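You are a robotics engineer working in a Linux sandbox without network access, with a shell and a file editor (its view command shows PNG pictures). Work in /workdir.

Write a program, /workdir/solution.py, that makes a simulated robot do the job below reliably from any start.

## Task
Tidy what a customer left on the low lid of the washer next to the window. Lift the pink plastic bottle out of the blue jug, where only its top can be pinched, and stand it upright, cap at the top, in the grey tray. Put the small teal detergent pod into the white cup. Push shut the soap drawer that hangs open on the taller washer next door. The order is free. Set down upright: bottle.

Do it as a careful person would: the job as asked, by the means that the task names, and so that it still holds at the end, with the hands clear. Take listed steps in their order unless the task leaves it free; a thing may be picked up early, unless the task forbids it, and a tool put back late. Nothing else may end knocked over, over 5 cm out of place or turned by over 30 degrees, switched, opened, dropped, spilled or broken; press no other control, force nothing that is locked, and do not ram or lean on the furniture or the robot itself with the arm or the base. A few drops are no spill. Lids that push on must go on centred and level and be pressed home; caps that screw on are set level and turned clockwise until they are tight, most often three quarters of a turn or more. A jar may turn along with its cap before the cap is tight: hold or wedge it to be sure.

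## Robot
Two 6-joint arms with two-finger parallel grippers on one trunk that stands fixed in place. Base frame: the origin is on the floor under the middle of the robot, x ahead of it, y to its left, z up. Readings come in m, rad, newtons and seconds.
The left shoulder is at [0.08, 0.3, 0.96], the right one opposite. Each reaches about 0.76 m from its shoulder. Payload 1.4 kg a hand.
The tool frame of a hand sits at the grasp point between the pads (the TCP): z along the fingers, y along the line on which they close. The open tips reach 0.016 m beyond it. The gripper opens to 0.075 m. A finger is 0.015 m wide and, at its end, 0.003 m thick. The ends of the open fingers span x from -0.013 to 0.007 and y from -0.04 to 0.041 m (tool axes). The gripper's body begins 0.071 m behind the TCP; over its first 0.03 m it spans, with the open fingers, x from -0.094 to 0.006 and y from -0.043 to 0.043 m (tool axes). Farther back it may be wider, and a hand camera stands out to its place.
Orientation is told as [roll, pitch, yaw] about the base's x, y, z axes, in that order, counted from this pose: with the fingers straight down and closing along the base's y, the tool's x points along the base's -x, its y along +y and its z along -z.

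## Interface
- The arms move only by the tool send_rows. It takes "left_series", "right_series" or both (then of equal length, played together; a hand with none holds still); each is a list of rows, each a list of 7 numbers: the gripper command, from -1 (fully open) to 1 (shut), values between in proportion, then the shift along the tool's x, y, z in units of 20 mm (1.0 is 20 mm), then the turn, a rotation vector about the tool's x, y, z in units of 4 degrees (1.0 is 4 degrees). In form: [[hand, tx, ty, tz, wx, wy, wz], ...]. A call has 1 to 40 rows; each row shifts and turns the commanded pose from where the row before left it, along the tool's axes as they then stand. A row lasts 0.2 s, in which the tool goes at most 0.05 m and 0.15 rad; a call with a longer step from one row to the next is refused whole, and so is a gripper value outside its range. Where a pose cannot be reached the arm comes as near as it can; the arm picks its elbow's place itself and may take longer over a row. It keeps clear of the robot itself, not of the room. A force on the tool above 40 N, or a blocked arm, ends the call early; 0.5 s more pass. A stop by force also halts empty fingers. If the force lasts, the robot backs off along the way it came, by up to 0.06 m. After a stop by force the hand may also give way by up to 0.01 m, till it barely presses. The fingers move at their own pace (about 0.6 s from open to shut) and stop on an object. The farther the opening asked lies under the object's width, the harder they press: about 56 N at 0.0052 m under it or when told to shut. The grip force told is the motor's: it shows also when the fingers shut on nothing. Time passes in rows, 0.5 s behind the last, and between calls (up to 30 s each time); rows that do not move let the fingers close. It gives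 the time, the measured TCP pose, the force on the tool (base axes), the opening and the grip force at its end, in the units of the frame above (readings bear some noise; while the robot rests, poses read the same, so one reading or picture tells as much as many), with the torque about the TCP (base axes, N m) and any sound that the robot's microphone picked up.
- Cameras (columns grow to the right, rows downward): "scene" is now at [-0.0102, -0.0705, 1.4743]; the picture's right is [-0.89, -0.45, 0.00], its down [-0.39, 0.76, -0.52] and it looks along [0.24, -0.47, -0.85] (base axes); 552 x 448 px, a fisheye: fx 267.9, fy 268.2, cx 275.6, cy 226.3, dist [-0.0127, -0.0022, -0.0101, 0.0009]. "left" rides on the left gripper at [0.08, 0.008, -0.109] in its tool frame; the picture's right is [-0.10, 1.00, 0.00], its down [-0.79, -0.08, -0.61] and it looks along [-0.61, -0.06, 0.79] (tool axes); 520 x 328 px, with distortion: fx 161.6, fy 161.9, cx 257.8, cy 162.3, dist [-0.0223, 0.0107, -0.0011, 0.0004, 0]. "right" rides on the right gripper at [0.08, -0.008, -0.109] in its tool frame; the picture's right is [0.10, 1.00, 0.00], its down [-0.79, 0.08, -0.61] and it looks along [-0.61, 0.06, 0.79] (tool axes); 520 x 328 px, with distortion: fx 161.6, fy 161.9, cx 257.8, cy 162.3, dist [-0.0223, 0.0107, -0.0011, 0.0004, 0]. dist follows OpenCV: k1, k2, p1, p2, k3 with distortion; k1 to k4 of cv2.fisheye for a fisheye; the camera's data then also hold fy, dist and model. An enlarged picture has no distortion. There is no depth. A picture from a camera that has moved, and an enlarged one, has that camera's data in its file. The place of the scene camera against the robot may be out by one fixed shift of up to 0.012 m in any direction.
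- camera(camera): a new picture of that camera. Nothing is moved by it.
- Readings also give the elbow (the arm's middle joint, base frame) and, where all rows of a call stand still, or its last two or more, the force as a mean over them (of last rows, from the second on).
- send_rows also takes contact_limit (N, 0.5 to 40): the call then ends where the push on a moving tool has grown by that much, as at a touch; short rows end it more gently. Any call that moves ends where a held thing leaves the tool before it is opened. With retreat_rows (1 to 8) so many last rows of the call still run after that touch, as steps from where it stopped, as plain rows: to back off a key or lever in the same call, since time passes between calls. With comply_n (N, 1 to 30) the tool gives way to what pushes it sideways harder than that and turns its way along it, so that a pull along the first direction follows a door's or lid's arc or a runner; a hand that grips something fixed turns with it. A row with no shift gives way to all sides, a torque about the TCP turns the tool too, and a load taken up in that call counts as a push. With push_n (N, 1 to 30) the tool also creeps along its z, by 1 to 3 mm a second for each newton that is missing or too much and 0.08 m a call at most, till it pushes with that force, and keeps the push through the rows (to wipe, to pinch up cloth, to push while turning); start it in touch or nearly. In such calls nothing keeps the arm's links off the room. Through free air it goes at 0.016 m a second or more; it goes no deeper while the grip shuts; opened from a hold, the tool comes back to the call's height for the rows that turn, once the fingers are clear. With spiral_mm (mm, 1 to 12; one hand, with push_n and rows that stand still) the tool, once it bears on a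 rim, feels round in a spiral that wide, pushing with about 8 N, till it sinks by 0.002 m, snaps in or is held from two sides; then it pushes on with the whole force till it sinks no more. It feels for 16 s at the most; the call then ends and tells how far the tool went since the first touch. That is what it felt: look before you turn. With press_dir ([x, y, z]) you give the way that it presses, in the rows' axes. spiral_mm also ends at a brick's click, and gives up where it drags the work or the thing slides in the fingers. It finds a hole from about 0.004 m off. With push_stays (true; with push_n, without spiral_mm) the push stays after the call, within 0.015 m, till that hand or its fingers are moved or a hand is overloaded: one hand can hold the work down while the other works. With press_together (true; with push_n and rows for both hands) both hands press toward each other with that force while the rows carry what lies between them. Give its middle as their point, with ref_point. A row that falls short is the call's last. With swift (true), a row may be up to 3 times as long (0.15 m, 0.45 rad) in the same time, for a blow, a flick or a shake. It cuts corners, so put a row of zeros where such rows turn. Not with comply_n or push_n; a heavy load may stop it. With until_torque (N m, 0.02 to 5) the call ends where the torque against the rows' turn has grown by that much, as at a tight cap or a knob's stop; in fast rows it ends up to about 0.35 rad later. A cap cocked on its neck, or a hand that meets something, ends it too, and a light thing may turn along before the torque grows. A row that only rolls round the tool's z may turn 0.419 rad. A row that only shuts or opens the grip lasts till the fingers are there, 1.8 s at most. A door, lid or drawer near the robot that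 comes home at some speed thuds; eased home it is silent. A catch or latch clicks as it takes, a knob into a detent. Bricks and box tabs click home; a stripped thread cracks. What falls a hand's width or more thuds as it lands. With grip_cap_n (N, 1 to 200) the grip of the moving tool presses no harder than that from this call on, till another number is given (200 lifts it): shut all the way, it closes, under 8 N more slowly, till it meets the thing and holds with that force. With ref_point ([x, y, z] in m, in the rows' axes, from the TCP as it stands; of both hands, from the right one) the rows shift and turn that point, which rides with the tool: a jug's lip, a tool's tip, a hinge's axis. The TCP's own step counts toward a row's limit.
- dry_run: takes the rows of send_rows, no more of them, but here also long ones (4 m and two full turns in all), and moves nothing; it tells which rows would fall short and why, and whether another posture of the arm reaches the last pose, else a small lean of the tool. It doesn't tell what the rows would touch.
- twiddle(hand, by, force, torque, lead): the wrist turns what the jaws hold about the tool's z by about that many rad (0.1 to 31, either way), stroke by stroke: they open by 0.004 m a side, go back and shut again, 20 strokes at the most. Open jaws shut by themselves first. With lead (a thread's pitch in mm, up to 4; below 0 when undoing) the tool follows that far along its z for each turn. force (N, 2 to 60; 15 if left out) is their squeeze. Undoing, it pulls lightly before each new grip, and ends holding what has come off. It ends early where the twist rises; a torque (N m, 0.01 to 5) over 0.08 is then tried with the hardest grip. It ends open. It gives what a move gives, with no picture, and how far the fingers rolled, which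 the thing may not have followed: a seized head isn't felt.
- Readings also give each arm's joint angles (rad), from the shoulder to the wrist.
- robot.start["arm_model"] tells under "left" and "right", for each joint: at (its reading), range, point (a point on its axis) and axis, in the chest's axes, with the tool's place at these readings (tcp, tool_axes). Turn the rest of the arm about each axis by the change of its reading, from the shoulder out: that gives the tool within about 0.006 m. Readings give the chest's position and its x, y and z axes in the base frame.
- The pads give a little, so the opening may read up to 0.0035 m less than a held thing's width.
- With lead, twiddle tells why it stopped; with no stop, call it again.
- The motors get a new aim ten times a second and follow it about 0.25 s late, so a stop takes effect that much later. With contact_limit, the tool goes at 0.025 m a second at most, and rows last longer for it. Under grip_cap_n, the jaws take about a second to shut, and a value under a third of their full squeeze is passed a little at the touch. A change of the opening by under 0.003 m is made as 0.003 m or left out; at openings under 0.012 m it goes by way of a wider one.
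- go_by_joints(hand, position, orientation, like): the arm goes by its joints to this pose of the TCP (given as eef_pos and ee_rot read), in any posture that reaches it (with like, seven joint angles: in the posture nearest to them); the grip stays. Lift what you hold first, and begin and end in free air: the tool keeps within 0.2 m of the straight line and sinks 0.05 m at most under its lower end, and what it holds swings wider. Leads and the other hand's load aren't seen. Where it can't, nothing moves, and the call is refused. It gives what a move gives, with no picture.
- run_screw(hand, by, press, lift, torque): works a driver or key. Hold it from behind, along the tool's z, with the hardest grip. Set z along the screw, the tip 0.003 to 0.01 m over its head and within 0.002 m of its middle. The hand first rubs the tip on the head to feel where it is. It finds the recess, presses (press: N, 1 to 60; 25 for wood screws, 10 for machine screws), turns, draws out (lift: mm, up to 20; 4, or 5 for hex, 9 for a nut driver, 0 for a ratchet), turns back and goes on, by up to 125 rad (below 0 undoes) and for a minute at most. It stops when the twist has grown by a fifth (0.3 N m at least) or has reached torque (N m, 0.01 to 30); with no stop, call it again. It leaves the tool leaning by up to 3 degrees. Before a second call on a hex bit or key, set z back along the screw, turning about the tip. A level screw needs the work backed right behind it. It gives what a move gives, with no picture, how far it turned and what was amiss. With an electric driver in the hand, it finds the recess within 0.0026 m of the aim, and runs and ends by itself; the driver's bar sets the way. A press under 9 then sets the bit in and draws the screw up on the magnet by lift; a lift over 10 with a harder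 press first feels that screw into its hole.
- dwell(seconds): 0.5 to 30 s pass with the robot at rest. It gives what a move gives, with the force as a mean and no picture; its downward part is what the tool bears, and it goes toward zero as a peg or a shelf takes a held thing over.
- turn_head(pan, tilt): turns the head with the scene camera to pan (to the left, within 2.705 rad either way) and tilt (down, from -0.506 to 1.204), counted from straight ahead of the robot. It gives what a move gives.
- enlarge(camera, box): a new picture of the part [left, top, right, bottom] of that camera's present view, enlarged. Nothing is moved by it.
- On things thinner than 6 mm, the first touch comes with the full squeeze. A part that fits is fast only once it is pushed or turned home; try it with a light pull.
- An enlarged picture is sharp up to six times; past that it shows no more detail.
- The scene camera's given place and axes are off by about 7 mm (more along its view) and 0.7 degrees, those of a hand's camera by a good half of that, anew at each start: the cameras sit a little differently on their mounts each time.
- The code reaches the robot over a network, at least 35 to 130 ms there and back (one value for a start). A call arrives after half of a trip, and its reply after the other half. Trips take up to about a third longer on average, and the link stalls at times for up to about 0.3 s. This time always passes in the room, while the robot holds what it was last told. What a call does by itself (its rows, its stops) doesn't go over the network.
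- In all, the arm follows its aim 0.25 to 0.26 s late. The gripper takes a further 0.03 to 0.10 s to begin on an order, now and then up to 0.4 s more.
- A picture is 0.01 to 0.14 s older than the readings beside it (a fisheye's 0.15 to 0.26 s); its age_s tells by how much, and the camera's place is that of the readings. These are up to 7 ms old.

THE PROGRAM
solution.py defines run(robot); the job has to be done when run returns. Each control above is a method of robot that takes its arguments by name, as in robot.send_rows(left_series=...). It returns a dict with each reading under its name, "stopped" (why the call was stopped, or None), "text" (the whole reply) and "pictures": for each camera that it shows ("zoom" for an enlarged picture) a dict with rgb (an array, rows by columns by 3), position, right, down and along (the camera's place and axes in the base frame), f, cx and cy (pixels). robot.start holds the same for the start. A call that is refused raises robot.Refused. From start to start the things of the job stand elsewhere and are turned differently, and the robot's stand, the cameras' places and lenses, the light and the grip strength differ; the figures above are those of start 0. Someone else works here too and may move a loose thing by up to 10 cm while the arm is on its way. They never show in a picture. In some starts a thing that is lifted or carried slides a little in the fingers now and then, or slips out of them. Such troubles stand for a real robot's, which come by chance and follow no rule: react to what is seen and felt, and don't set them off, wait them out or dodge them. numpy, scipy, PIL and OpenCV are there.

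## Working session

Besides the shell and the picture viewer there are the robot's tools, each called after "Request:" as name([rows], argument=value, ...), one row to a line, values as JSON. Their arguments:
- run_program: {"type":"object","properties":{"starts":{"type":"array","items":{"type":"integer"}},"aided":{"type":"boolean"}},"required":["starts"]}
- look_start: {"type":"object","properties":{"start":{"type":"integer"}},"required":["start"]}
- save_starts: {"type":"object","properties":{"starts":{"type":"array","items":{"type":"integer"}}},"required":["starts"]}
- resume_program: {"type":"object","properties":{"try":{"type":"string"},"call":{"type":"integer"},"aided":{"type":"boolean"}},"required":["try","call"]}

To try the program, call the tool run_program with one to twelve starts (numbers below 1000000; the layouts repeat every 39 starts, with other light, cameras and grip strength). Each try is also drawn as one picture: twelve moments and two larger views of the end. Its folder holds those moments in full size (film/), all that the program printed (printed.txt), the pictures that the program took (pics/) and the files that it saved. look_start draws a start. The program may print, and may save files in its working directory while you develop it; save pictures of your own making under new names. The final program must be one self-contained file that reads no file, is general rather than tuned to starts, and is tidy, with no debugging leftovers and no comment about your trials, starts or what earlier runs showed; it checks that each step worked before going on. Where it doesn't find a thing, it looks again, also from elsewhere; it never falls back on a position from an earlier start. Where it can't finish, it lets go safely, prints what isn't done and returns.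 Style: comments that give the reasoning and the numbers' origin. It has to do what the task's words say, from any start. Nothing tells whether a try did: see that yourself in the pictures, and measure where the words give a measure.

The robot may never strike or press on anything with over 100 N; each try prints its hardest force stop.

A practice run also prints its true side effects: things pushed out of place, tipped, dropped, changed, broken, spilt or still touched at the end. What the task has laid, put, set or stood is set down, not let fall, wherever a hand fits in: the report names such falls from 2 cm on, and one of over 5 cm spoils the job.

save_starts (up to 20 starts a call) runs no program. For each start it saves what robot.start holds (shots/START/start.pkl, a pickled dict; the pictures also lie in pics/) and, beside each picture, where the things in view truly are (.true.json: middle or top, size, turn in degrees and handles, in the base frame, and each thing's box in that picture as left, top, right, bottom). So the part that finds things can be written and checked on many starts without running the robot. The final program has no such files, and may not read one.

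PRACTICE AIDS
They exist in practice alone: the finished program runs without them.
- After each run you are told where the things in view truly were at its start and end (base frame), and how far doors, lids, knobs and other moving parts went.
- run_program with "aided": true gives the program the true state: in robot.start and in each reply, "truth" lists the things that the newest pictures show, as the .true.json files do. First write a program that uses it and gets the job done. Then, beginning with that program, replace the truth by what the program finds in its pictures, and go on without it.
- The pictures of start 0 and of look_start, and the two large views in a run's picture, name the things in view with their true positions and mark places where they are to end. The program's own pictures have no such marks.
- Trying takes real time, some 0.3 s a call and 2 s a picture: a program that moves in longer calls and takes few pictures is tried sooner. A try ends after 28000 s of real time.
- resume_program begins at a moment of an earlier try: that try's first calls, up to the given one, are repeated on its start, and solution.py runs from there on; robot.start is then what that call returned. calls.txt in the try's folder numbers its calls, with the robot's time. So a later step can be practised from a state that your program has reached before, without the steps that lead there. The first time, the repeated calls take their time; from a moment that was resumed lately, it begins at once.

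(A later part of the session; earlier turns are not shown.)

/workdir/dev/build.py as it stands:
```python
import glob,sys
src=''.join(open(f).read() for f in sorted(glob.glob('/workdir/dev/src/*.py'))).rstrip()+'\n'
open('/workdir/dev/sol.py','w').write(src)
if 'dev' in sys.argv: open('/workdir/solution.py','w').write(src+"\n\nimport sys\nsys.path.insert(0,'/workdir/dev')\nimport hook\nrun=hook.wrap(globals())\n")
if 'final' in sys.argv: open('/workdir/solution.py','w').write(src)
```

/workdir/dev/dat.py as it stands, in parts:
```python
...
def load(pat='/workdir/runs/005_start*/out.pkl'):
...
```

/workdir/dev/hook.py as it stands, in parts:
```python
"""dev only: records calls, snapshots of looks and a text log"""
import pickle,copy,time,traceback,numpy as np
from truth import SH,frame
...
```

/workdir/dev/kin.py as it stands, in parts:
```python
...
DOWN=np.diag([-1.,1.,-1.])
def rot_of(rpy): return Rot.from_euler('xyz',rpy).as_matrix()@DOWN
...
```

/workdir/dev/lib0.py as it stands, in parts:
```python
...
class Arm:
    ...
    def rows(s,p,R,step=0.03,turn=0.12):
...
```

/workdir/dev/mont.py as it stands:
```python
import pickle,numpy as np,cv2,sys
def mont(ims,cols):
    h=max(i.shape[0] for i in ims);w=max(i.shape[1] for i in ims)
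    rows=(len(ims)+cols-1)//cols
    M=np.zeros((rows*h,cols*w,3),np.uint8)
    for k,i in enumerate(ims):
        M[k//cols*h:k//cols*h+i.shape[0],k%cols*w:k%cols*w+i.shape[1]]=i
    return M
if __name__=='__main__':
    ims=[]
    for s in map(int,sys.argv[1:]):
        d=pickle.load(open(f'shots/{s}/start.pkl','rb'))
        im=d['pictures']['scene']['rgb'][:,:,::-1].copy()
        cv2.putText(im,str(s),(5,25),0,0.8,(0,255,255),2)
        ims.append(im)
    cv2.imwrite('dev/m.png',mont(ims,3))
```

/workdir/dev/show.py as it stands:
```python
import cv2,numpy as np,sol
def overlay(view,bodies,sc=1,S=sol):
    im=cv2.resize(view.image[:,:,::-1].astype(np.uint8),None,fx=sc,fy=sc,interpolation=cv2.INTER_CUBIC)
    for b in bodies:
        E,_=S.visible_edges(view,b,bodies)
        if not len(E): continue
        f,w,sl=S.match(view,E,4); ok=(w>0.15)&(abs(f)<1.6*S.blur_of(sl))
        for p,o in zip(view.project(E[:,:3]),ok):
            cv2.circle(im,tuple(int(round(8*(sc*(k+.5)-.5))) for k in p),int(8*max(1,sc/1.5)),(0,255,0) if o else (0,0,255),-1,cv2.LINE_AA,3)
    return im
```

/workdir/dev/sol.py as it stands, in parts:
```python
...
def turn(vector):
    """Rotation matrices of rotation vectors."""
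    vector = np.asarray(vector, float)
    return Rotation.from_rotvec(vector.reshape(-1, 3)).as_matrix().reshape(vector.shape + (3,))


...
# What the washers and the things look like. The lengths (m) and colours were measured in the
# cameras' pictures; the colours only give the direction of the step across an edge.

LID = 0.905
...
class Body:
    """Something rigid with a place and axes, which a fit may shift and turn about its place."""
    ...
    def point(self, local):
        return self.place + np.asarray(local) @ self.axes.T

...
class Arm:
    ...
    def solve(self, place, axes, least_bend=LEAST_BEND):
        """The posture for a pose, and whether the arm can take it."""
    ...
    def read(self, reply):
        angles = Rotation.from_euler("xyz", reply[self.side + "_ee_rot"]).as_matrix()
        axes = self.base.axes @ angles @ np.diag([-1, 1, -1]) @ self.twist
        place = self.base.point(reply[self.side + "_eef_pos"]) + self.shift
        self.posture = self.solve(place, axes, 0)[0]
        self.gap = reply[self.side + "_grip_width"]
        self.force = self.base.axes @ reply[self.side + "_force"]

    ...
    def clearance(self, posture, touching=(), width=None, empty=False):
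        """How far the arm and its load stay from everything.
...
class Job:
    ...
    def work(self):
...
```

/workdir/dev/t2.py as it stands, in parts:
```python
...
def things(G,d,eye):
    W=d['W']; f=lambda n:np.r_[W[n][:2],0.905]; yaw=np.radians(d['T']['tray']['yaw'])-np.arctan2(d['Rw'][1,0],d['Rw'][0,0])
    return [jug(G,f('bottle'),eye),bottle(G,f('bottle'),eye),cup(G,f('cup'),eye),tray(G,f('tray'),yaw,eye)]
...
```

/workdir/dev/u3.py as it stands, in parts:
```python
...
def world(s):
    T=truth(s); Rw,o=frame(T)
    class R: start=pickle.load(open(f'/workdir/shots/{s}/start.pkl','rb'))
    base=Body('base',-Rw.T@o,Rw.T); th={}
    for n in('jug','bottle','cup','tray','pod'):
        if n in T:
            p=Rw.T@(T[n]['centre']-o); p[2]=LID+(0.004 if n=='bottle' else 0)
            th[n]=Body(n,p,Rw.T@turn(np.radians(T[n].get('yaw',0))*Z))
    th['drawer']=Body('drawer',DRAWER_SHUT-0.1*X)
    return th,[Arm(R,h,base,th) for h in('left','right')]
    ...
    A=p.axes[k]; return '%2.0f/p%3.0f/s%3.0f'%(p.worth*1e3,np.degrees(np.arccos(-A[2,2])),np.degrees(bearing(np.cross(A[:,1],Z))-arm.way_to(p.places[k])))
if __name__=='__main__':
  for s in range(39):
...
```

Request:
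run_program(starts=[25], aided=true)

```text
start 25: the program ran to its end; ended at 3 s after 1 calls; force stops 0; side effects: none; picture: runs/007_start25/film.png
truly, at the start (base frame, m): opened softener bottle middle [0.688, -0.18, 1.008], turned -94.0 degrees; counter catch tray middle [0.686, 0.03, 0.935], turned 105.0 degrees; detergent pod middle [0.595, -0.234, 0.914], turned 18.0 degrees; dosing cup middle [0.687, -0.292, 0.948], turned 58.0 degrees; washer 3 soap drawer middle [0.543, 0.255, 0.794], slid to 0.1 (shut 0.0, open 0.15); washer 3 stop key middle [0.602, 0.379, 0.934], slid to -0.0 (shut 0.0, open 0.003); washer 3 start key middle [0.605, 0.429, 0.934], slid to -0.0 (shut 0.0, open 0.003); washer 4 soap drawer middle [0.597, -0.44, 0.794], slid to 0.0 (shut 0.0, open 0.15); wringer drip jug middle [0.688, -0.18, 0.97], turned -94.0 degrees; washer 3 rinse key middle [0.612, 0.554, 0.927], slid to -0.0 (shut 0.0, open 0.003); washer 3 quick key middle [0.614, 0.588, 0.927], slid to -0.0 (shut 0.0, open 0.003); washer 3 cold key middle [0.62, 0.587, 0.959], slid to -0.0 (shut 0.0, open 0.003); washer 4 door middle [0.566, -0.167, 0.572], turned to 0.0 degrees (shut 0.0, open 92.0); lid middle [0.688, -0.18, 1.099], turned -94.0 degrees; washer 3 gentle key middle [0.617, 0.622, 0.927], slid to -0.0 (shut 0.0, open 0.003); washer 3 door middle [0.611, 0.522, 0.572], turned to 0.0 degrees (shut 0.0, open 112.0)
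truly, at the end (base frame, m): opened softener bottle middle [0.688, -0.18, 1.008], turned -94.0 degrees; counter catch tray middle [0.686, 0.03, 0.935], turned 105.0 degrees; detergent pod middle [0.595, -0.234, 0.914], turned 18.0 degrees; dosing cup middle [0.687, -0.292, 0.948], turned 58.0 degrees; washer 3 soap drawer middle [0.543, 0.255, 0.794], slid to 0.1 (shut 0.0, open 0.15); washer 4 soap drawer middle [0.597, -0.44, 0.794], slid to 0.0 (shut 0.0, open 0.15); washer 3 stop key middle [0.602, 0.379, 0.934], slid to -0.0 (shut 0.0, open 0.003); wringer drip jug middle [0.688, -0.18, 0.97], turned -94.0 degrees; washer 3 start key middle [0.605, 0.429, 0.934], slid to -0.0 (shut 0.0, open 0.003); washer 4 door middle [0.566, -0.167, 0.572], turned to 0.0 degrees (shut 0.0, open 92.0); lid middle [0.688, -0.18, 1.099], turned -94.0 degrees; washer 3 rinse key middle [0.612, 0.554, 0.927], slid to -0.0 (shut 0.0, open 0.003); washer 3 cold key middle [0.62, 0.587, 0.959], slid to -0.0 (shut 0.0, open 0.003); washer 3 quick key middle [0.614, 0.588, 0.927], slid to -0.0 (shut 0.0, open 0.003)
truly, parts that move: washer 3 soap drawer slides from 0 (shut) to 150 (open) mm: 100 at the start, 100 to 100 on the way, 100 at the end; washer 3 stop key slides from 0 (shut) to 3 (open) mm: -0 at the start, -0 to -0 on the way, -0 at the end; washer 3 start key slides from 0 (shut) to 3 (open) mm: -0 at the start, -0 to -0 on the way, -0 at the end; washer 4 soap drawer slides from 0 (shut) to 150 (open) mm: 0 at the start, 0 to 0 on the way, 0 at the end; washer 3 rinse key slides from 0 (shut) to 3 (open) mm: -0 at the start, -0 to -0 on the way, -0 at the end; washer 3 quick key slides from 0 (shut) to 3 (open) mm: -0 at the start, -0 to -0 on the way, -0 at the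 end; washer 3 cold key slides from 0 (shut) to 3 (open) mm: -0 at the start, -0 to -0 on the way, -0 at the end; washer 4 door turns from 0 (shut) to 92 (open) degrees: 0 at the start, 0 to 0 on the way, 0 at the end
.py", line 1332, in run
    Job(robot).work()
    ~~~~~~~~~~~~~~~^^
  File "solution.py", line 1313, in work
    self.park(arm)
    ~~~~~~~~~^^^^^
  File "solution.py", line 1170, in park
    arm.travel(places[best], axes[best])
    ~~~~~~~~~~^^^^^^^^^^^^^^^^^^^^^^^^^^
  File "/workdir/dev/hook.py", line 78, in g
    try: return f(self,*a,**k)
                ~^^^^^^^^^^^^^
  File "solution.py", line 893, in travel
    legs = np.array([first[i]] * (i > 0) + [last[j]] + [goal] * (j > 0))
                    ~~~~~~~~~~~^~~~~~~~~
TypeError: can't multiply sequence by non-int of type 'numpy.bool'
```

```bash
cd /workdir/dev; python - <<'EOF'
f='src/d_arm.py'; s=open(f).read()
s=s.replace("legs = np.array([first[i]] * (i > 0) + [last[j]] + [goal] * (j > 0))","legs = np.array([first[i], last[j], goal])[[i > 0, True, j > 0]]")
open(f,'w').write(s)
EOF
cat > fake.py <<'EOF'
import sys,time,pickle,io,contextlib,numpy as np,sol
from sol import *
from u3 import world
from kin import rot_of,DOWN
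class Fake:
    Refused=RuntimeError
    def __init__(s,n):
        s.start=pickle.load(open(f'/workdir/shots/{n}/start.pkl','rb')); s.st={k:v for k,v in s.start.items() if k!='pictures'}; s.t=0; s.n=0; s.low=(1,''); s.job=None; s.tilt=0
    def send_rows(s,**k):
        h='left' if 'left_series' in k else 'right'; p=np.array(s.st[h+'_eef_pos']); R=rot_of(s.st[h+'_ee_rot']); rows=k[h+'_series']; assert 1<=len(rows)<=40
        arm=[a for a in s.job.arms if a.side==h][0]; caller=[f.name for f in __import__('traceback').extract_stack()]
        for r in rows:
            assert np.linalg.norm(r[1:4])*.02<=.05 and np.radians(4*np.linalg.norm(r[4:]))<=.15 and -1<=r[0]<=1,r
            p=p+R@r[1:4]*.02; R=R@turn(np.radians(4*np.array(r[4:])))
            if 'travel' in caller:
                q=arm.solve(arm.base.point(p),arm.base.axes@R,0)[0]; s.low=min(s.low,(float(arm.clearance(q)),h+' '+caller[caller.index('travel')-1]+(' '+arm.load.name if arm.load else '')))
            if arm.load and arm.load.name=='bottle': s.tilt=max(s.tilt,np.degrees(np.arccos(min(1,(R@arm.load.axes)[2,2]))))
        w=(1-rows[-1][0])/2*.075
        if w<.03:
            P=arm.base.point(p)
            for n,z,g in(('pod',.01,.042),('bottle',.19,.035)):
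                b=s.job.things.get(n)
                if (b and np.linalg.norm(b.point(z*Z)-P)<.02) or (arm.load and arm.load.name==n): w=g
        s.st.update({h+'_eef_pos':p,h+'_ee_rot':Rotation.from_matrix(R@DOWN).as_euler('xyz'),h+'_grip_width':w}); s.t+=.2*len(rows)+.5; s.n+=1
        return dict(s.st,stopped=None,text='')
    def camera(s,**k): pass
def trial(n):
    th,arms=world(n); r=Fake(n)
    th.setdefault('pod',Body('pod',[0.03,th['jug'].place[1]-0.09,LID]))
    class J(Job):
        def find_washers(s): return arms[0].base
        def survey(s): pass
        def look(s,*a,**k): pass
        def measure_lens(s,arm): arm.lens_shift=np.zeros(3)
        def drawer_is_shut(s): return s.things['drawer'].place[0]>-0.02
    j=J(r); r.job=j; j.things.update(th); t=time.time(); o=io.StringIO()
    with contextlib.redirect_stdout(o): j.work()
    return '%2d %3.0fs %3d calls cpu %2.0f low %.3f %-22s tilt %2.0f'%(n,r.t,r.n,time.time()-t,*r.low,r.tilt)+' '+o.getvalue().replace('\n','; ')
if __name__=='__main__':
    from multiprocessing import Pool
    for l in Pool(2).imap(trial,[int(a) for a in sys.argv[1:]] or range(39)): print(l)
EOF
python build.py dev; OMP_NUM_THREADS=1 python fake.py
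```

```text
 0 101s  48 calls cpu  5 low 0.022 left close_in          tilt  4 drawer done; pod done; bottle done; 
 1 102s  48 calls cpu  5 low 0.022 left close_in          tilt  0 drawer done; pod done; bottle done; 
 2 102s  48 calls cpu  7 low 0.018 left close_in          tilt  4 drawer done; pod done; bottle done; 
 3 103s  48 calls cpu  5 low 0.022 left close_in          tilt  4 drawer done; pod done; bottle done; 
 4 100s  48 calls cpu  4 low 0.018 right close_in pod     tilt  3 drawer done; pod done; bottle done; 
 5 101s  48 calls cpu  7 low 0.019 left close_in          tilt  9 drawer done; pod done; bottle done; 
 6 104s  48 calls cpu  6 low 0.019 left close_in          tilt  0 drawer done; pod done; bottle done; 
 7 109s  48 calls cpu  6 low 0.016 left close_in          tilt 20 drawer done; pod done; bottle done; 
 8 104s  48 calls cpu  4 low 0.021 left close_in          tilt  4 drawer done; pod done; bottle done; 
 9 103s  48 calls cpu  5 low 0.021 left close_in          tilt  3 drawer done; pod done; bottle done; 
10 107s  48 calls cpu  5 low 0.020 left close_in          tilt  8 drawer done; pod done; bottle done; 
11 104s  48 calls cpu  6 low 0.015 left close_in          tilt  8 drawer done; pod done; bottle done; 
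12 112s  50 calls cpu  6 low 0.019 left close_in          tilt 14 drawer done; pod done; bottle done; 
13 100s  48 calls cpu  5 low 0.019 left close_in          tilt 11 drawer done; pod done; bottle done; 
14 101s  48 calls cpu  5 low 0.018 left close_in          tilt  9 drawer done; pod done; bottle done; 
15 103s  48 calls cpu  6 low 0.018 left close_in          tilt  0 drawer done; pod done; bottle done; 
16  27s  12 calls cpu  1 low 0.022 left close_in          tilt  0 the left arm doesn't reach; 
17 102s  48 calls cpu  5 low 0.019 left close_in          tilt  3 drawer done; pod done; bottle done; 
18 138s  65 calls cpu 11 low 0.019 left close_in          tilt  6 drawer done; pod done; bottle done; 
19 101s  48 calls cpu  5 low 0.020 left close_in          tilt  8 drawer done; pod done; bottle done; 
20 103s  48 calls cpu  6 low 0.015 left close_in          tilt  3 drawer done; pod done; bottle done; 
21 104s  48 calls cpu  6 low 0.019 right close_in         tilt  9 drawer done; pod done; bottle done; 
22 104s  48 calls cpu  4 low 0.022 left close_in          tilt  9 drawer done; pod done; bottle done; 
23 104s  48 calls cpu  6 low 0.022 left close_in          tilt  0 drawer done; pod done; bottle done; 
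24 104s  48 calls cpu  4 low 0.022 left close_in          tilt  0 drawer done; pod done; bottle done; 
25 102s  48 calls cpu  4 low 0.021 left close_in          tilt  0 drawer done; pod done; bottle done; 
26 104s  48 calls cpu  5 low 0.016 left close_in          tilt 11 drawer done; pod done; bottle done; 
27 102s  48 calls cpu  4 low 0.021 left close_in          tilt  4 drawer done; pod done; bottle done; 
28 101s  48 calls cpu  5 low 0.021 left close_in          tilt  8 drawer done; pod done; bottle done; 
29 108s  48 calls cpu  5 low 0.021 left close_in          tilt  0 drawer done; pod done; bottle done; 
30 103s  48 calls cpu  5 low 0.009 right close_in pod     tilt  4 drawer done; pod done; bottle done; 
31 103s  48 calls cpu  6 low 0.021 left close_in          tilt 11 drawer done; pod done; bottle done; 
32 102s  48 calls cpu  5 low 0.021 left close_in          tilt 14 drawer done; pod done; bottle done; /workdir/dev/sol.py:823: UserWarning: Gimbal lock detected. Setting third angle to zero since it is not possible to uniquely determine all angles.
  return self.send(list(rows), **options)
/workdir/dev/sol.py:899: UserWarning: Gimbal lock detected. Setting third angle to zero since it is not possible to uniquely determine all angles.
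  self.send([self.row()], grip_cap_n=force)
/workdir/dev/sol.py:823: UserWarning: Gimbal lock detected. Setting third angle to zero since it is not possible to uniquely determine all angles.
  return self.send(list(rows), **options)
/workdir/dev/sol.py:899: UserWarning: Gimbal lock detected. Setting third angle to zero since it is not possible to uniquely determine all angles.
  self.send([self.row()], grip_cap_n=force)
multiprocessing.pool.RemoteTraceback: 
"""
Traceback (most recent call last):
  File "/workdir/dev/fake.py", line 29, in trial
    th.setdefault('pod',Body('pod',[0.03,th['jug'].place[1]-0.09,LID]))
                                         ~~^^^^^^^
KeyError: 'jug'
"""

The above exception was the direct cause of the following exception:

Traceback (most recent call last):
  File "/workdir/dev/fake.py", line 41, in <module>
    for l in Pool(2).imap(trial,[int(a) for a in sys.argv[1:]] or range(39)): print(l)
             ~~~~~~~~~~~~^^^^^^^^^^^^^^^^^^^^^^^^^^^^^^^^^^^^^^^^^^^^^^^^^^^
KeyError: 'jug'
```

```bash
cd /workdir/dev; sed -i "s/    th\['drawer'\]=Body('drawer',DRAWER_SHUT-0.1\*X)/    th.setdefault('jug',Body('jug',th['bottle'].place-0.004*Z)); th['drawer']=Body('drawer',DRAWER_SHUT-0.1*X)/" u3.py; OMP_NUM_THREADS=1 python -W ignore fake.py 33 34 35 36 37 38
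```

```text
33 113s  50 calls cpu  9 low 0.018 left close_in          tilt 14 drawer done; pod done; bottle done; 
34 101s  48 calls cpu  5 low 0.019 left close_in          tilt  0 drawer done; pod done; bottle done; 
35  41s  16 calls cpu  1 low 0.015 left close_in          tilt  0 drawer done; the left arm has no way to the pod; 
36 101s  48 calls cpu  4 low 0.019 left close_in          tilt  3 drawer done; pod done; bottle done; 
37 102s  48 calls cpu  4 low 0.017 left close_in          tilt  0 drawer done; pod done; bottle done; 
38 103s  48 calls cpu  4 low 0.021 left close_in          tilt  0 drawer done; pod done; bottle done; 
```

Request:
run_program(starts=[25], aided=true)

```text
start 25: the program ran to its end; ended at 93 s after 53 calls; force stops 0; side effects: pod is still touched; picture: runs/008_start25/film.png
truly, at the start (base frame, m): opened softener bottle middle [0.688, -0.18, 1.008], turned -94.0 degrees; counter catch tray middle [0.686, 0.03, 0.935], turned 105.0 degrees; detergent pod middle [0.595, -0.234, 0.914], turned 18.0 degrees; dosing cup middle [0.687, -0.292, 0.948], turned 58.0 degrees; washer 3 soap drawer middle [0.543, 0.255, 0.794], slid to 0.1 (shut 0.0, open 0.15); washer 3 stop key middle [0.602, 0.379, 0.934], slid to -0.0 (shut 0.0, open 0.003); washer 3 start key middle [0.605, 0.429, 0.934], slid to -0.0 (shut 0.0, open 0.003); washer 4 soap drawer middle [0.597, -0.44, 0.794], slid to 0.0 (shut 0.0, open 0.15); wringer drip jug middle [0.688, -0.18, 0.97], turned -94.0 degrees; washer 3 rinse key middle [0.612, 0.554, 0.927], slid to -0.0 (shut 0.0, open 0.003); washer 3 quick key middle [0.614, 0.588, 0.927], slid to -0.0 (shut 0.0, open 0.003); washer 3 cold key middle [0.62, 0.587, 0.959], slid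 to -0.0 (shut 0.0, open 0.003); washer 4 door middle [0.566, -0.167, 0.572], turned to 0.0 degrees (shut 0.0, open 92.0); lid middle [0.688, -0.18, 1.099], turned -94.0 degrees; washer 3 gentle key middle [0.617, 0.622, 0.927], slid to -0.0 (shut 0.0, open 0.003); washer 3 door middle [0.611, 0.522, 0.572], turned to 0.0 degrees (shut 0.0, open 112.0)
truly, at the end (base frame, m): opened softener bottle middle [0.688, -0.18, 1.008], turned -94.0 degrees; counter catch tray middle [0.686, 0.03, 0.935], turned 105.0 degrees; detergent pod middle [0.597, -0.233, 0.919]; dosing cup middle [0.687, -0.292, 0.948], turned 58.0 degrees; washer 3 soap drawer middle [0.642, 0.249, 0.794], slid to 0.0 (shut 0.0, open 0.15); wringer drip jug middle [0.688, -0.18, 0.97], turned -94.0 degrees; lid middle [0.688, -0.18, 1.099], turned -94.0 degrees; washer 4 soap drawer middle [0.597, -0.44, 0.794], slid to 0.0 (shut 0.0, open 0.15); washer 4 stop key middle [0.855, -0.189, 0.971], slid to -0.0 (shut 0.0, open 0.003); washer 4 start key middle [0.859, -0.139, 0.971], slid to -0.0 (shut 0.0, open 0.003); washer 4 vault lock middle [0.873, -0.432, 0.967], turned to 0.0 degrees (shut 0.0, open 90.0); washer 4 rinse key middle [0.866, -0.014, 0.964], slid to -0.0 (shut 0.0, open 0.003); washer 4 door middle [0.566, -0.167, 0.572], turned to 0.0 degrees (shut 0.0, open 92.0); washer 4 quick key middle [0.868, 0.02, 0.964], slid to -0.0 (shut 0.0, open 0.003); washer 3 start key middle [0.605, 0.429, 0.934], slid to -0.0 (shut 0.0, open 0.003); washer 4 cold key middle [0.873, 0.02, 0.996], slid to -0.0 (shut 0.0, open 0.003)
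truly, parts that move: washer 3 soap drawer slides from 0 (shut) to 150 (open) mm: 100 at the start, 0 to 100 on the way, 0 at the end; washer 3 stop key slides from 0 (shut) to 3 (open) mm: -0 at the start, -0 to -0 on the way, -0 at the end; washer 3 start key slides from 0 (shut) to 3 (open) mm: -0 at the start, -0 to -0 on the way, -0 at the end; washer 4 soap drawer slides from 0 (shut) to 150 (open) mm: 0 at the start, 0 to 0 on the way, 0 at the end; washer 3 rinse key slides from 0 (shut) to 3 (open) mm: -0 at the start, -0 to -0 on the way, -0 at the end; washer 3 quick key slides from 0 (shut) to 3 (open) mm: -0 at the start, -0 to -0 on the way, -0 at the end; washer 3 cold key slides from 0 (shut) to 3 (open) mm: -0 at the start, -0 to -0 on the way, -0 at the end; washer 4 door turns from 0 (shut) to 92 (open) degrees: 0 at the start, 0 to 0 on the way, 0 at the end
drawer done
the fingers shut to 0.017 m on the pod
```

```bash
cd /workdir/dev; cut -c1-250 ../runs/008_start25/log.txt; python snap.py 3 1.3 25:0,1,2,3,5,8,13,15,16
```

```text
  1    3.0    text: left joints allow a turn about the tool's z of: [2.269, -2.269]
  1    3.0   glide left n1 at [-0.289  0.463  1.01 ] p40 b1.97 err [ 2.  -0.3 -0.1] lead [-2  0  0] F [2. 1. 2.] gap 0.075 0.1
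  2    5.7    text: left joints allow a turn about the tool's z of: [2.269, -2.269]
  2    5.7   travel left n1 at [-0.37   0.63   1.009] p40 b1.98 err [-0.8 -1.3 -0.8] lead [1 1 1] F [ 1. -1. -1.] gap 0.075 0.1
  3    8.1    text: right joints allow a turn about the tool's z of: [2.269, -2.269]
  3    8.1   glide right n1 at [-0.256 -0.132  1.011] p40 b1.97 err [-0.4 -0.9  0.7] lead [ 0  1 -1] F [ 2. -1.  2.] gap 0.075 0.1
  4   10.2    text: right joints allow a turn about the tool's z of: [2.269, -2.269]
  4   10.2   travel right n1 at [-0.275 -0.256  1.011] p41 b1.97 err [ 3.  -0.3  1.3] lead [-3  0 -1] F [1. 2. 0.] gap 0.075 0.2
  6   11.7 #0 head jug 85/88 e[0 2 0]; bott 34/85 e[0 2 1]; cup 100/84 e[-1  2 -1]; tray 100/53 e[-32  27   0]; pod 100/100 e[-1  2  0]; wash 49/97
  8   18.9 #1 drawer jug 17/10 e[0 2 0]; tray 100/32 e[-32  27   0]; draw 100/50 open 122; wash 71/90
  8   18.9 == shut_drawer
  9   20.1    text: left joints allow a turn about the tool's z of: [2.269, -2.269]
  9   20.1   grip left n1 at [-0.37   0.63   1.009] p40 b1.98 err  lead [1 1 1] F [ 1. -1.  0.] gap 0.075 0.1
 10   26.8    text: left joints allow a turn about the tool's z of: [2.094, -2.094]
 10   26.8   travel left n1 at [-0.132  0.185  1.062] p43 b0.97 err [-1.5  2.9  2.3] lead [ 2 -3 -2] F [-5.  5. -5.] gap 0.075 0.1
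 11   26.8 lens left [-0.     -0.0018 -0.0007]
 12   26.8 look left () shift [  0.8 -11.4  11. ] d [  0.8 -11.4  11. ] twist [ 2.  -2.5  1.6] tcp [-0.1307  0.174   1.0733]
 12   26.8 #3 left jug 60/81 e[0 2 0]; bott 36/35 e[-1  1  0]; cup 98/85 e[0 1 0]; tray 96/47 e[-31  24   0]; pod 100/55 e[-2  3  0]; wash 33/96
 13   33.5    text: left joints allow a turn about the tool's z of: [2.094, -2.094]
 13   33.5   grip left n1 at [-0.13   0.173  1.074] p45 b0.97 err  lead [ 1 -2 -3] F [-1.  2.  0.] gap 0.0 0.0
 14   38.5    text: left joints allow a turn about the tool's z of: [2.094, -1.92]
 15   39.3    text: left joints allow a turn about the tool's z of: [2.094, -1.92]
 15   39.3   travel left n2 at [-0.197  0.42   0.832] p60 b2.56 err [-0.7  0.1  0.6] lead [-3  0 -3] F [-0.  1.  3.] gap 0.0 0.0
 16   39.3 look left ('drawer', 0.008, 0.025) shift [  3.5 -12.7   8.1] d [ 2.7 -1.3 -2.9] twist [ 2.  -4.   1.4] tcp [-0.1948  0.4188  0.8294]
 16   39.3 #4 left jug 28/53 e[1 3 0]; bott 30/52 e[-2  2  1]; cup 79/45 e[-1  1  0]; tray 76/16 e[-32  23   0]; pod 100/52 e[-1  3  0]; draw 94/64 open 122; wash 50/86
 17   41.6    text: left joints allow a turn about the tool's z of: [2.094, -1.92]
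 18   42.4    text: left joints allow a turn about the tool's z of: [2.094, -1.92]
 18   42.4   glide left n2 at [-0.164  0.421  0.831] p65 b2.49 err [1.1 0.6 0. ] lead [1 1 0] F [-3. -1.  4.] gap 0.0 0.2
 19   42.4 look left ('drawer', 0.003, 0.01) shift [  2.4 -12.9  10.1] d [-1.  -0.2  2. ] twist [ 2.2 -3.8  1.6] tcp [-0.1647  0.4204  0.8326]
 19   42.4 #5 left jug 33/45 e[0 2 0]; bott 29/50 e[-2  2  1]; cup 75/74 e[-3  0  0]; tray 81/47 e[-32  24   0]; pod 100/48 e[1 3 0]; draw 95/71 open 121; wash 50/88
 20   44.0    text: left joints allow a turn about the tool's z of: [2.094, -1.92]
 21   44.8    text: left joints allow a turn about the tool's z of: [2.094, -1.92]
 21   44.8   glide left n2 at [-0.151  0.42   0.831] p65 b2.43 err [ 0.6 -0.   0.1] lead [-1  1 -3] F [-0. -0.  1.] gap 0.0 0.0
 22   44.8 look left ('drawer', 0.003, 0.01) shift [  2.5 -11.1  10.6] d [0.  1.9 0.5] twist [ 2.3 -3.8  1.6] tcp [-0.1511  0.4218  0.8312]
 22   44.8 #6 left jug 33/50 e[0 2 0]; bott 29/43 e[-3  1  1]; cup 68/76 e[-4  0  0]; tray 73/35 e[-29  23   0]; pod 100/55 e[1 3 0]; draw 95/71 open 122; wash 46/88
 23   46.4    text: left joints allow a turn about the tool's z of: [2.094, -1.92]
 24   47.2    text: left joints allow a turn about the tool's z of: [2.094, -1.92]
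 24   47.2   glide left n2 at [-0.146  0.42   0.831] p65 b2.41 err [1. 0. 0.] lead [ 0  0 -2] F [-3. -0. -0.] gap 0.0 0.1
 25   52.0    text: left joints allow a turn about the tool's z of: [2.094, -1.92]
 26   52.7    text: left joints allow a turn about the tool's z of: [2.094, -1.92]
 26   52.7   glide left n2 at [-0.041  0.419  0.825] p71 b2.02 err [-2.4 -1.  -3.8] lead [6 3 4] F [-2. -0.  4.] gap 0.0 0.2
 27   55.6    text: left joints allow a turn about the tool's z of: [2.094, -1.92] | heard: click | stopped in row 11 (left hand): the force on the tool changed by as much as was asked; the commanded pose now lies on the row's line, as far along as t
 28   57.3    text: left joints allow a turn about the tool's z of: [2.094, -1.92]
 28   57.3   glide left n1 at [-0.096  0.421  0.825] p71 b2.27 err [ 0.8  1.  -3.5] lead [-1 -1  4] F [2. 1. 0.] gap 0.0 0.1
 29   57.3 look left () shift [ -9.2 -13.4  14. ] d [-11.7  -2.4   3.4] twist [ 1.6 -0.9  1.4] tcp [-0.1077  0.4186  0.8289]
 29   57.3 #7 left jug 52/65 e[-1  1  0]; bott 27/14 e[-2  2  1]; cup 62/49 e[-4  0  0]; tray 82/47 e[-28  23   0]; pod 88/9 e[1 3 0]; draw 96/55 open 1; wash 41/85
 30   63.7    text: left joints allow a turn about the tool's z of: [2.269, -2.094]
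 30   63.7   travel left n1 at [-0.378  0.616  1.021] p40 b1.97 err [ 0.4 -1.7 -3.4] lead [0 2 3] F [ 1. -1. -4.] gap 0.0 0.0
 31   63.7 #8 drawer jug 17/10 e[-1  1  0]; tray 100/26 e[-28  23   0]; draw 100/41 open -1; wash 71/90
 33   65.5 #9 head jug 82/86 e[-1  1  0]; bott 34/82 e[-2  2  1]; cup 100/55 e[-4  0  0]; pod 100/90 e[1 3 0]; draw 61/51 open -1; tray 100/57 e[-32  27   0]; wash 50/97
 33   65.5 == put_pod_in_cup
 34   68.8    text: right joints allow a turn about the tool's z of: [2.269, -2.094]
 34   68.8   grip right n1 at [-0.275 -0.255  1.011] p41 b1.97 err  lead [-3  0 -1] F [ 0.  1. -0.] gap 0.075 0.0
 35   72.4    text: right joints allow a turn about the tool's z of: [2.094, -2.094]
 35   72.4   travel right n1 at [-0.13  -0.047  1.061] p43 b1.46 err [0.1 0.3 0.8] lead [ 0  0 -1] F [-2. -1. -2.] gap 0.075 0.1
 36   72.4 lens right [ 0.003   0.0016 -0.0038]
 37   72.4 look right () shift [  5.8 -16.8 -14.3] d [  5.8 -16.8 -14.3] twist [ 1.1  5.3 -2.5] tcp [-0.1241 -0.0643  1.0465]
 37   72.4 #11 right jug 73/100 e[-1  2  0]; bott 37/76 e[-2  1  1]; cup 66/92 e[-4  1  0]; pod 100/85 e[1 3 0]; draw 100/54 open -2; tray 72/36 e[-33  27   0]; wash 75/92
 38   75.0    text: right joints allow a turn about the tool's z of: [2.094, -2.094]
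 38   75.0   grip right n1 at [-0.124 -0.064  1.047] p38 b1.46 err  lead [ 0  0 -1] F [-1. -1. -1.] gap 0.0639 0.1
 39   77.4    text: right joints allow a turn about the tool's z of: [2.269, -1.92]
 40   78.2    text: right joints allow a turn about the tool's z of: [2.269, -1.92]
 41   78.9    text: right joints allow a turn about the tool's z of: [2.269, -1.92]
 41   78.9   travel right n3 at [ 0.005 -0.076  0.991] p42 b1.21 err [ 1.6 -0.8 -2.3] lead [-1 -2 -7] F [-7.  0. -2.] gap 0.0639 0.0
 42   78.9 #12 head jug 75/80 e[-1  2  0]; bott 34/82 e[-2  1  1]; pod 75/87 e[1 3 0]; draw 61/61 open -2; tray 100/56 e[-33  27   0]; wash 48/95
 43   78.9 look right ('pod', 0.008, 0.025) shift [  7.1 -12.  -17.7] d [ 1.3  4.9 -3.4] twist [-0.   5.3 -1.5] tcp [ 0.0064 -0.0711  0.9874]
 43   78.9 #13 right jug 78/89 e[-1  2  0]; bott 15/47 e[-2  1  1]; cup 70/100 e[-3  1  0]; pod 100/98 e[1 3 0]; draw 100/46 open -5; tray 95/28 e[-35  27   0]; wash 64/93
 44   82.0    text: right joints allow a turn about the tool's z of: [2.269, -1.92]
 45   82.8    text: right joints allow a turn about the tool's z of: [2.269, -1.92]
 45   82.8   glide right n2 at [ 0.019 -0.068  0.948] p40 b1.22 err [-1.   0.1  0. ] lead [ 0  0 -6] F [ 3. -0.  2.] gap 0.0639 0.1
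 46   82.8 look right ('pod', 0.003, 0.01) shift [  6.6 -14.6 -15.7] d [-0.6 -2.6  2. ] twist [ 0.2  5.6 -1.5] tcp [ 0.0187 -0.0705  0.9496]
 46   82.8 #14 right jug 40/71 e[-1  2  0]; cup 46/88 e[-3  2  0]; pod 100/72 e[0 3 0]; draw 100/38 open -5; tray 82/58 e[-36  26   0]; wash 59/92
 47   84.7    text: right joints allow a turn about the tool's z of: [2.269, -1.92]
 48   85.4    text: right joints allow a turn about the tool's z of: [2.269, -1.92]
 48   85.4   glide right n2 at [ 0.027 -0.064  0.93 ] p39 b1.23 err [ 0.8  0.9 -0.2] lead [ 1 -1 -4] F [-5. -1. -1.] gap 0.0639 0.1
 49   85.4 look right ('pod', 0.003, 0.01) shift [  7.3 -15.3 -16.7] d [ 0.8 -0.7 -1. ] twist [ 0.2  5.5 -1.6] tcp [ 0.0274 -0.0649  0.9289]
 49   85.4 #15 right jug 27/81 e[-1  2  0]; cup 38/76 e[-2  2  0]; pod 100/60 e[0 3 0]; draw 100/56 open -7; tray 74/56 e[-37  26   0]; wash 52/85
 50   87.2    text: right joints allow a turn about the tool's z of: [2.269, -1.92]
 51   88.0    text: right joints allow a turn about the tool's z of: [2.269, -1.92]
 52   88.8    text: right joints allow a turn about the tool's z of: [2.269, -1.92]
 52   88.8   glide right n3 at [ 0.028 -0.064  0.923] p39 b1.22 err [-0.3  0.2  0. ] lead [ 0 -3 -5] F [-6. -2. -1.] gap 0.0639 0.0
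 53   92.9    text: right joints allow a turn about the tool's z of: [2.269, -1.92]
 53   92.9   grip right n1 at [ 0.032 -0.064  0.928] p40 b1.21 err  lead [ -4  -2 -10] F [ 1. -0.  1.] gap 0.0168 6.3
 53   92.9 !! Trouble('the fingers shut to 0.017 m on the pod')Traceback (most recent call last):
  File "/workdir/dev/snap.py", line 14, in <module>
    raw=i.endswith('r'); i=int(i.rstrip('r')); s=S[i]; v=mkview(s['view'])
                                                 ~^^^
IndexError: list index out of range
```

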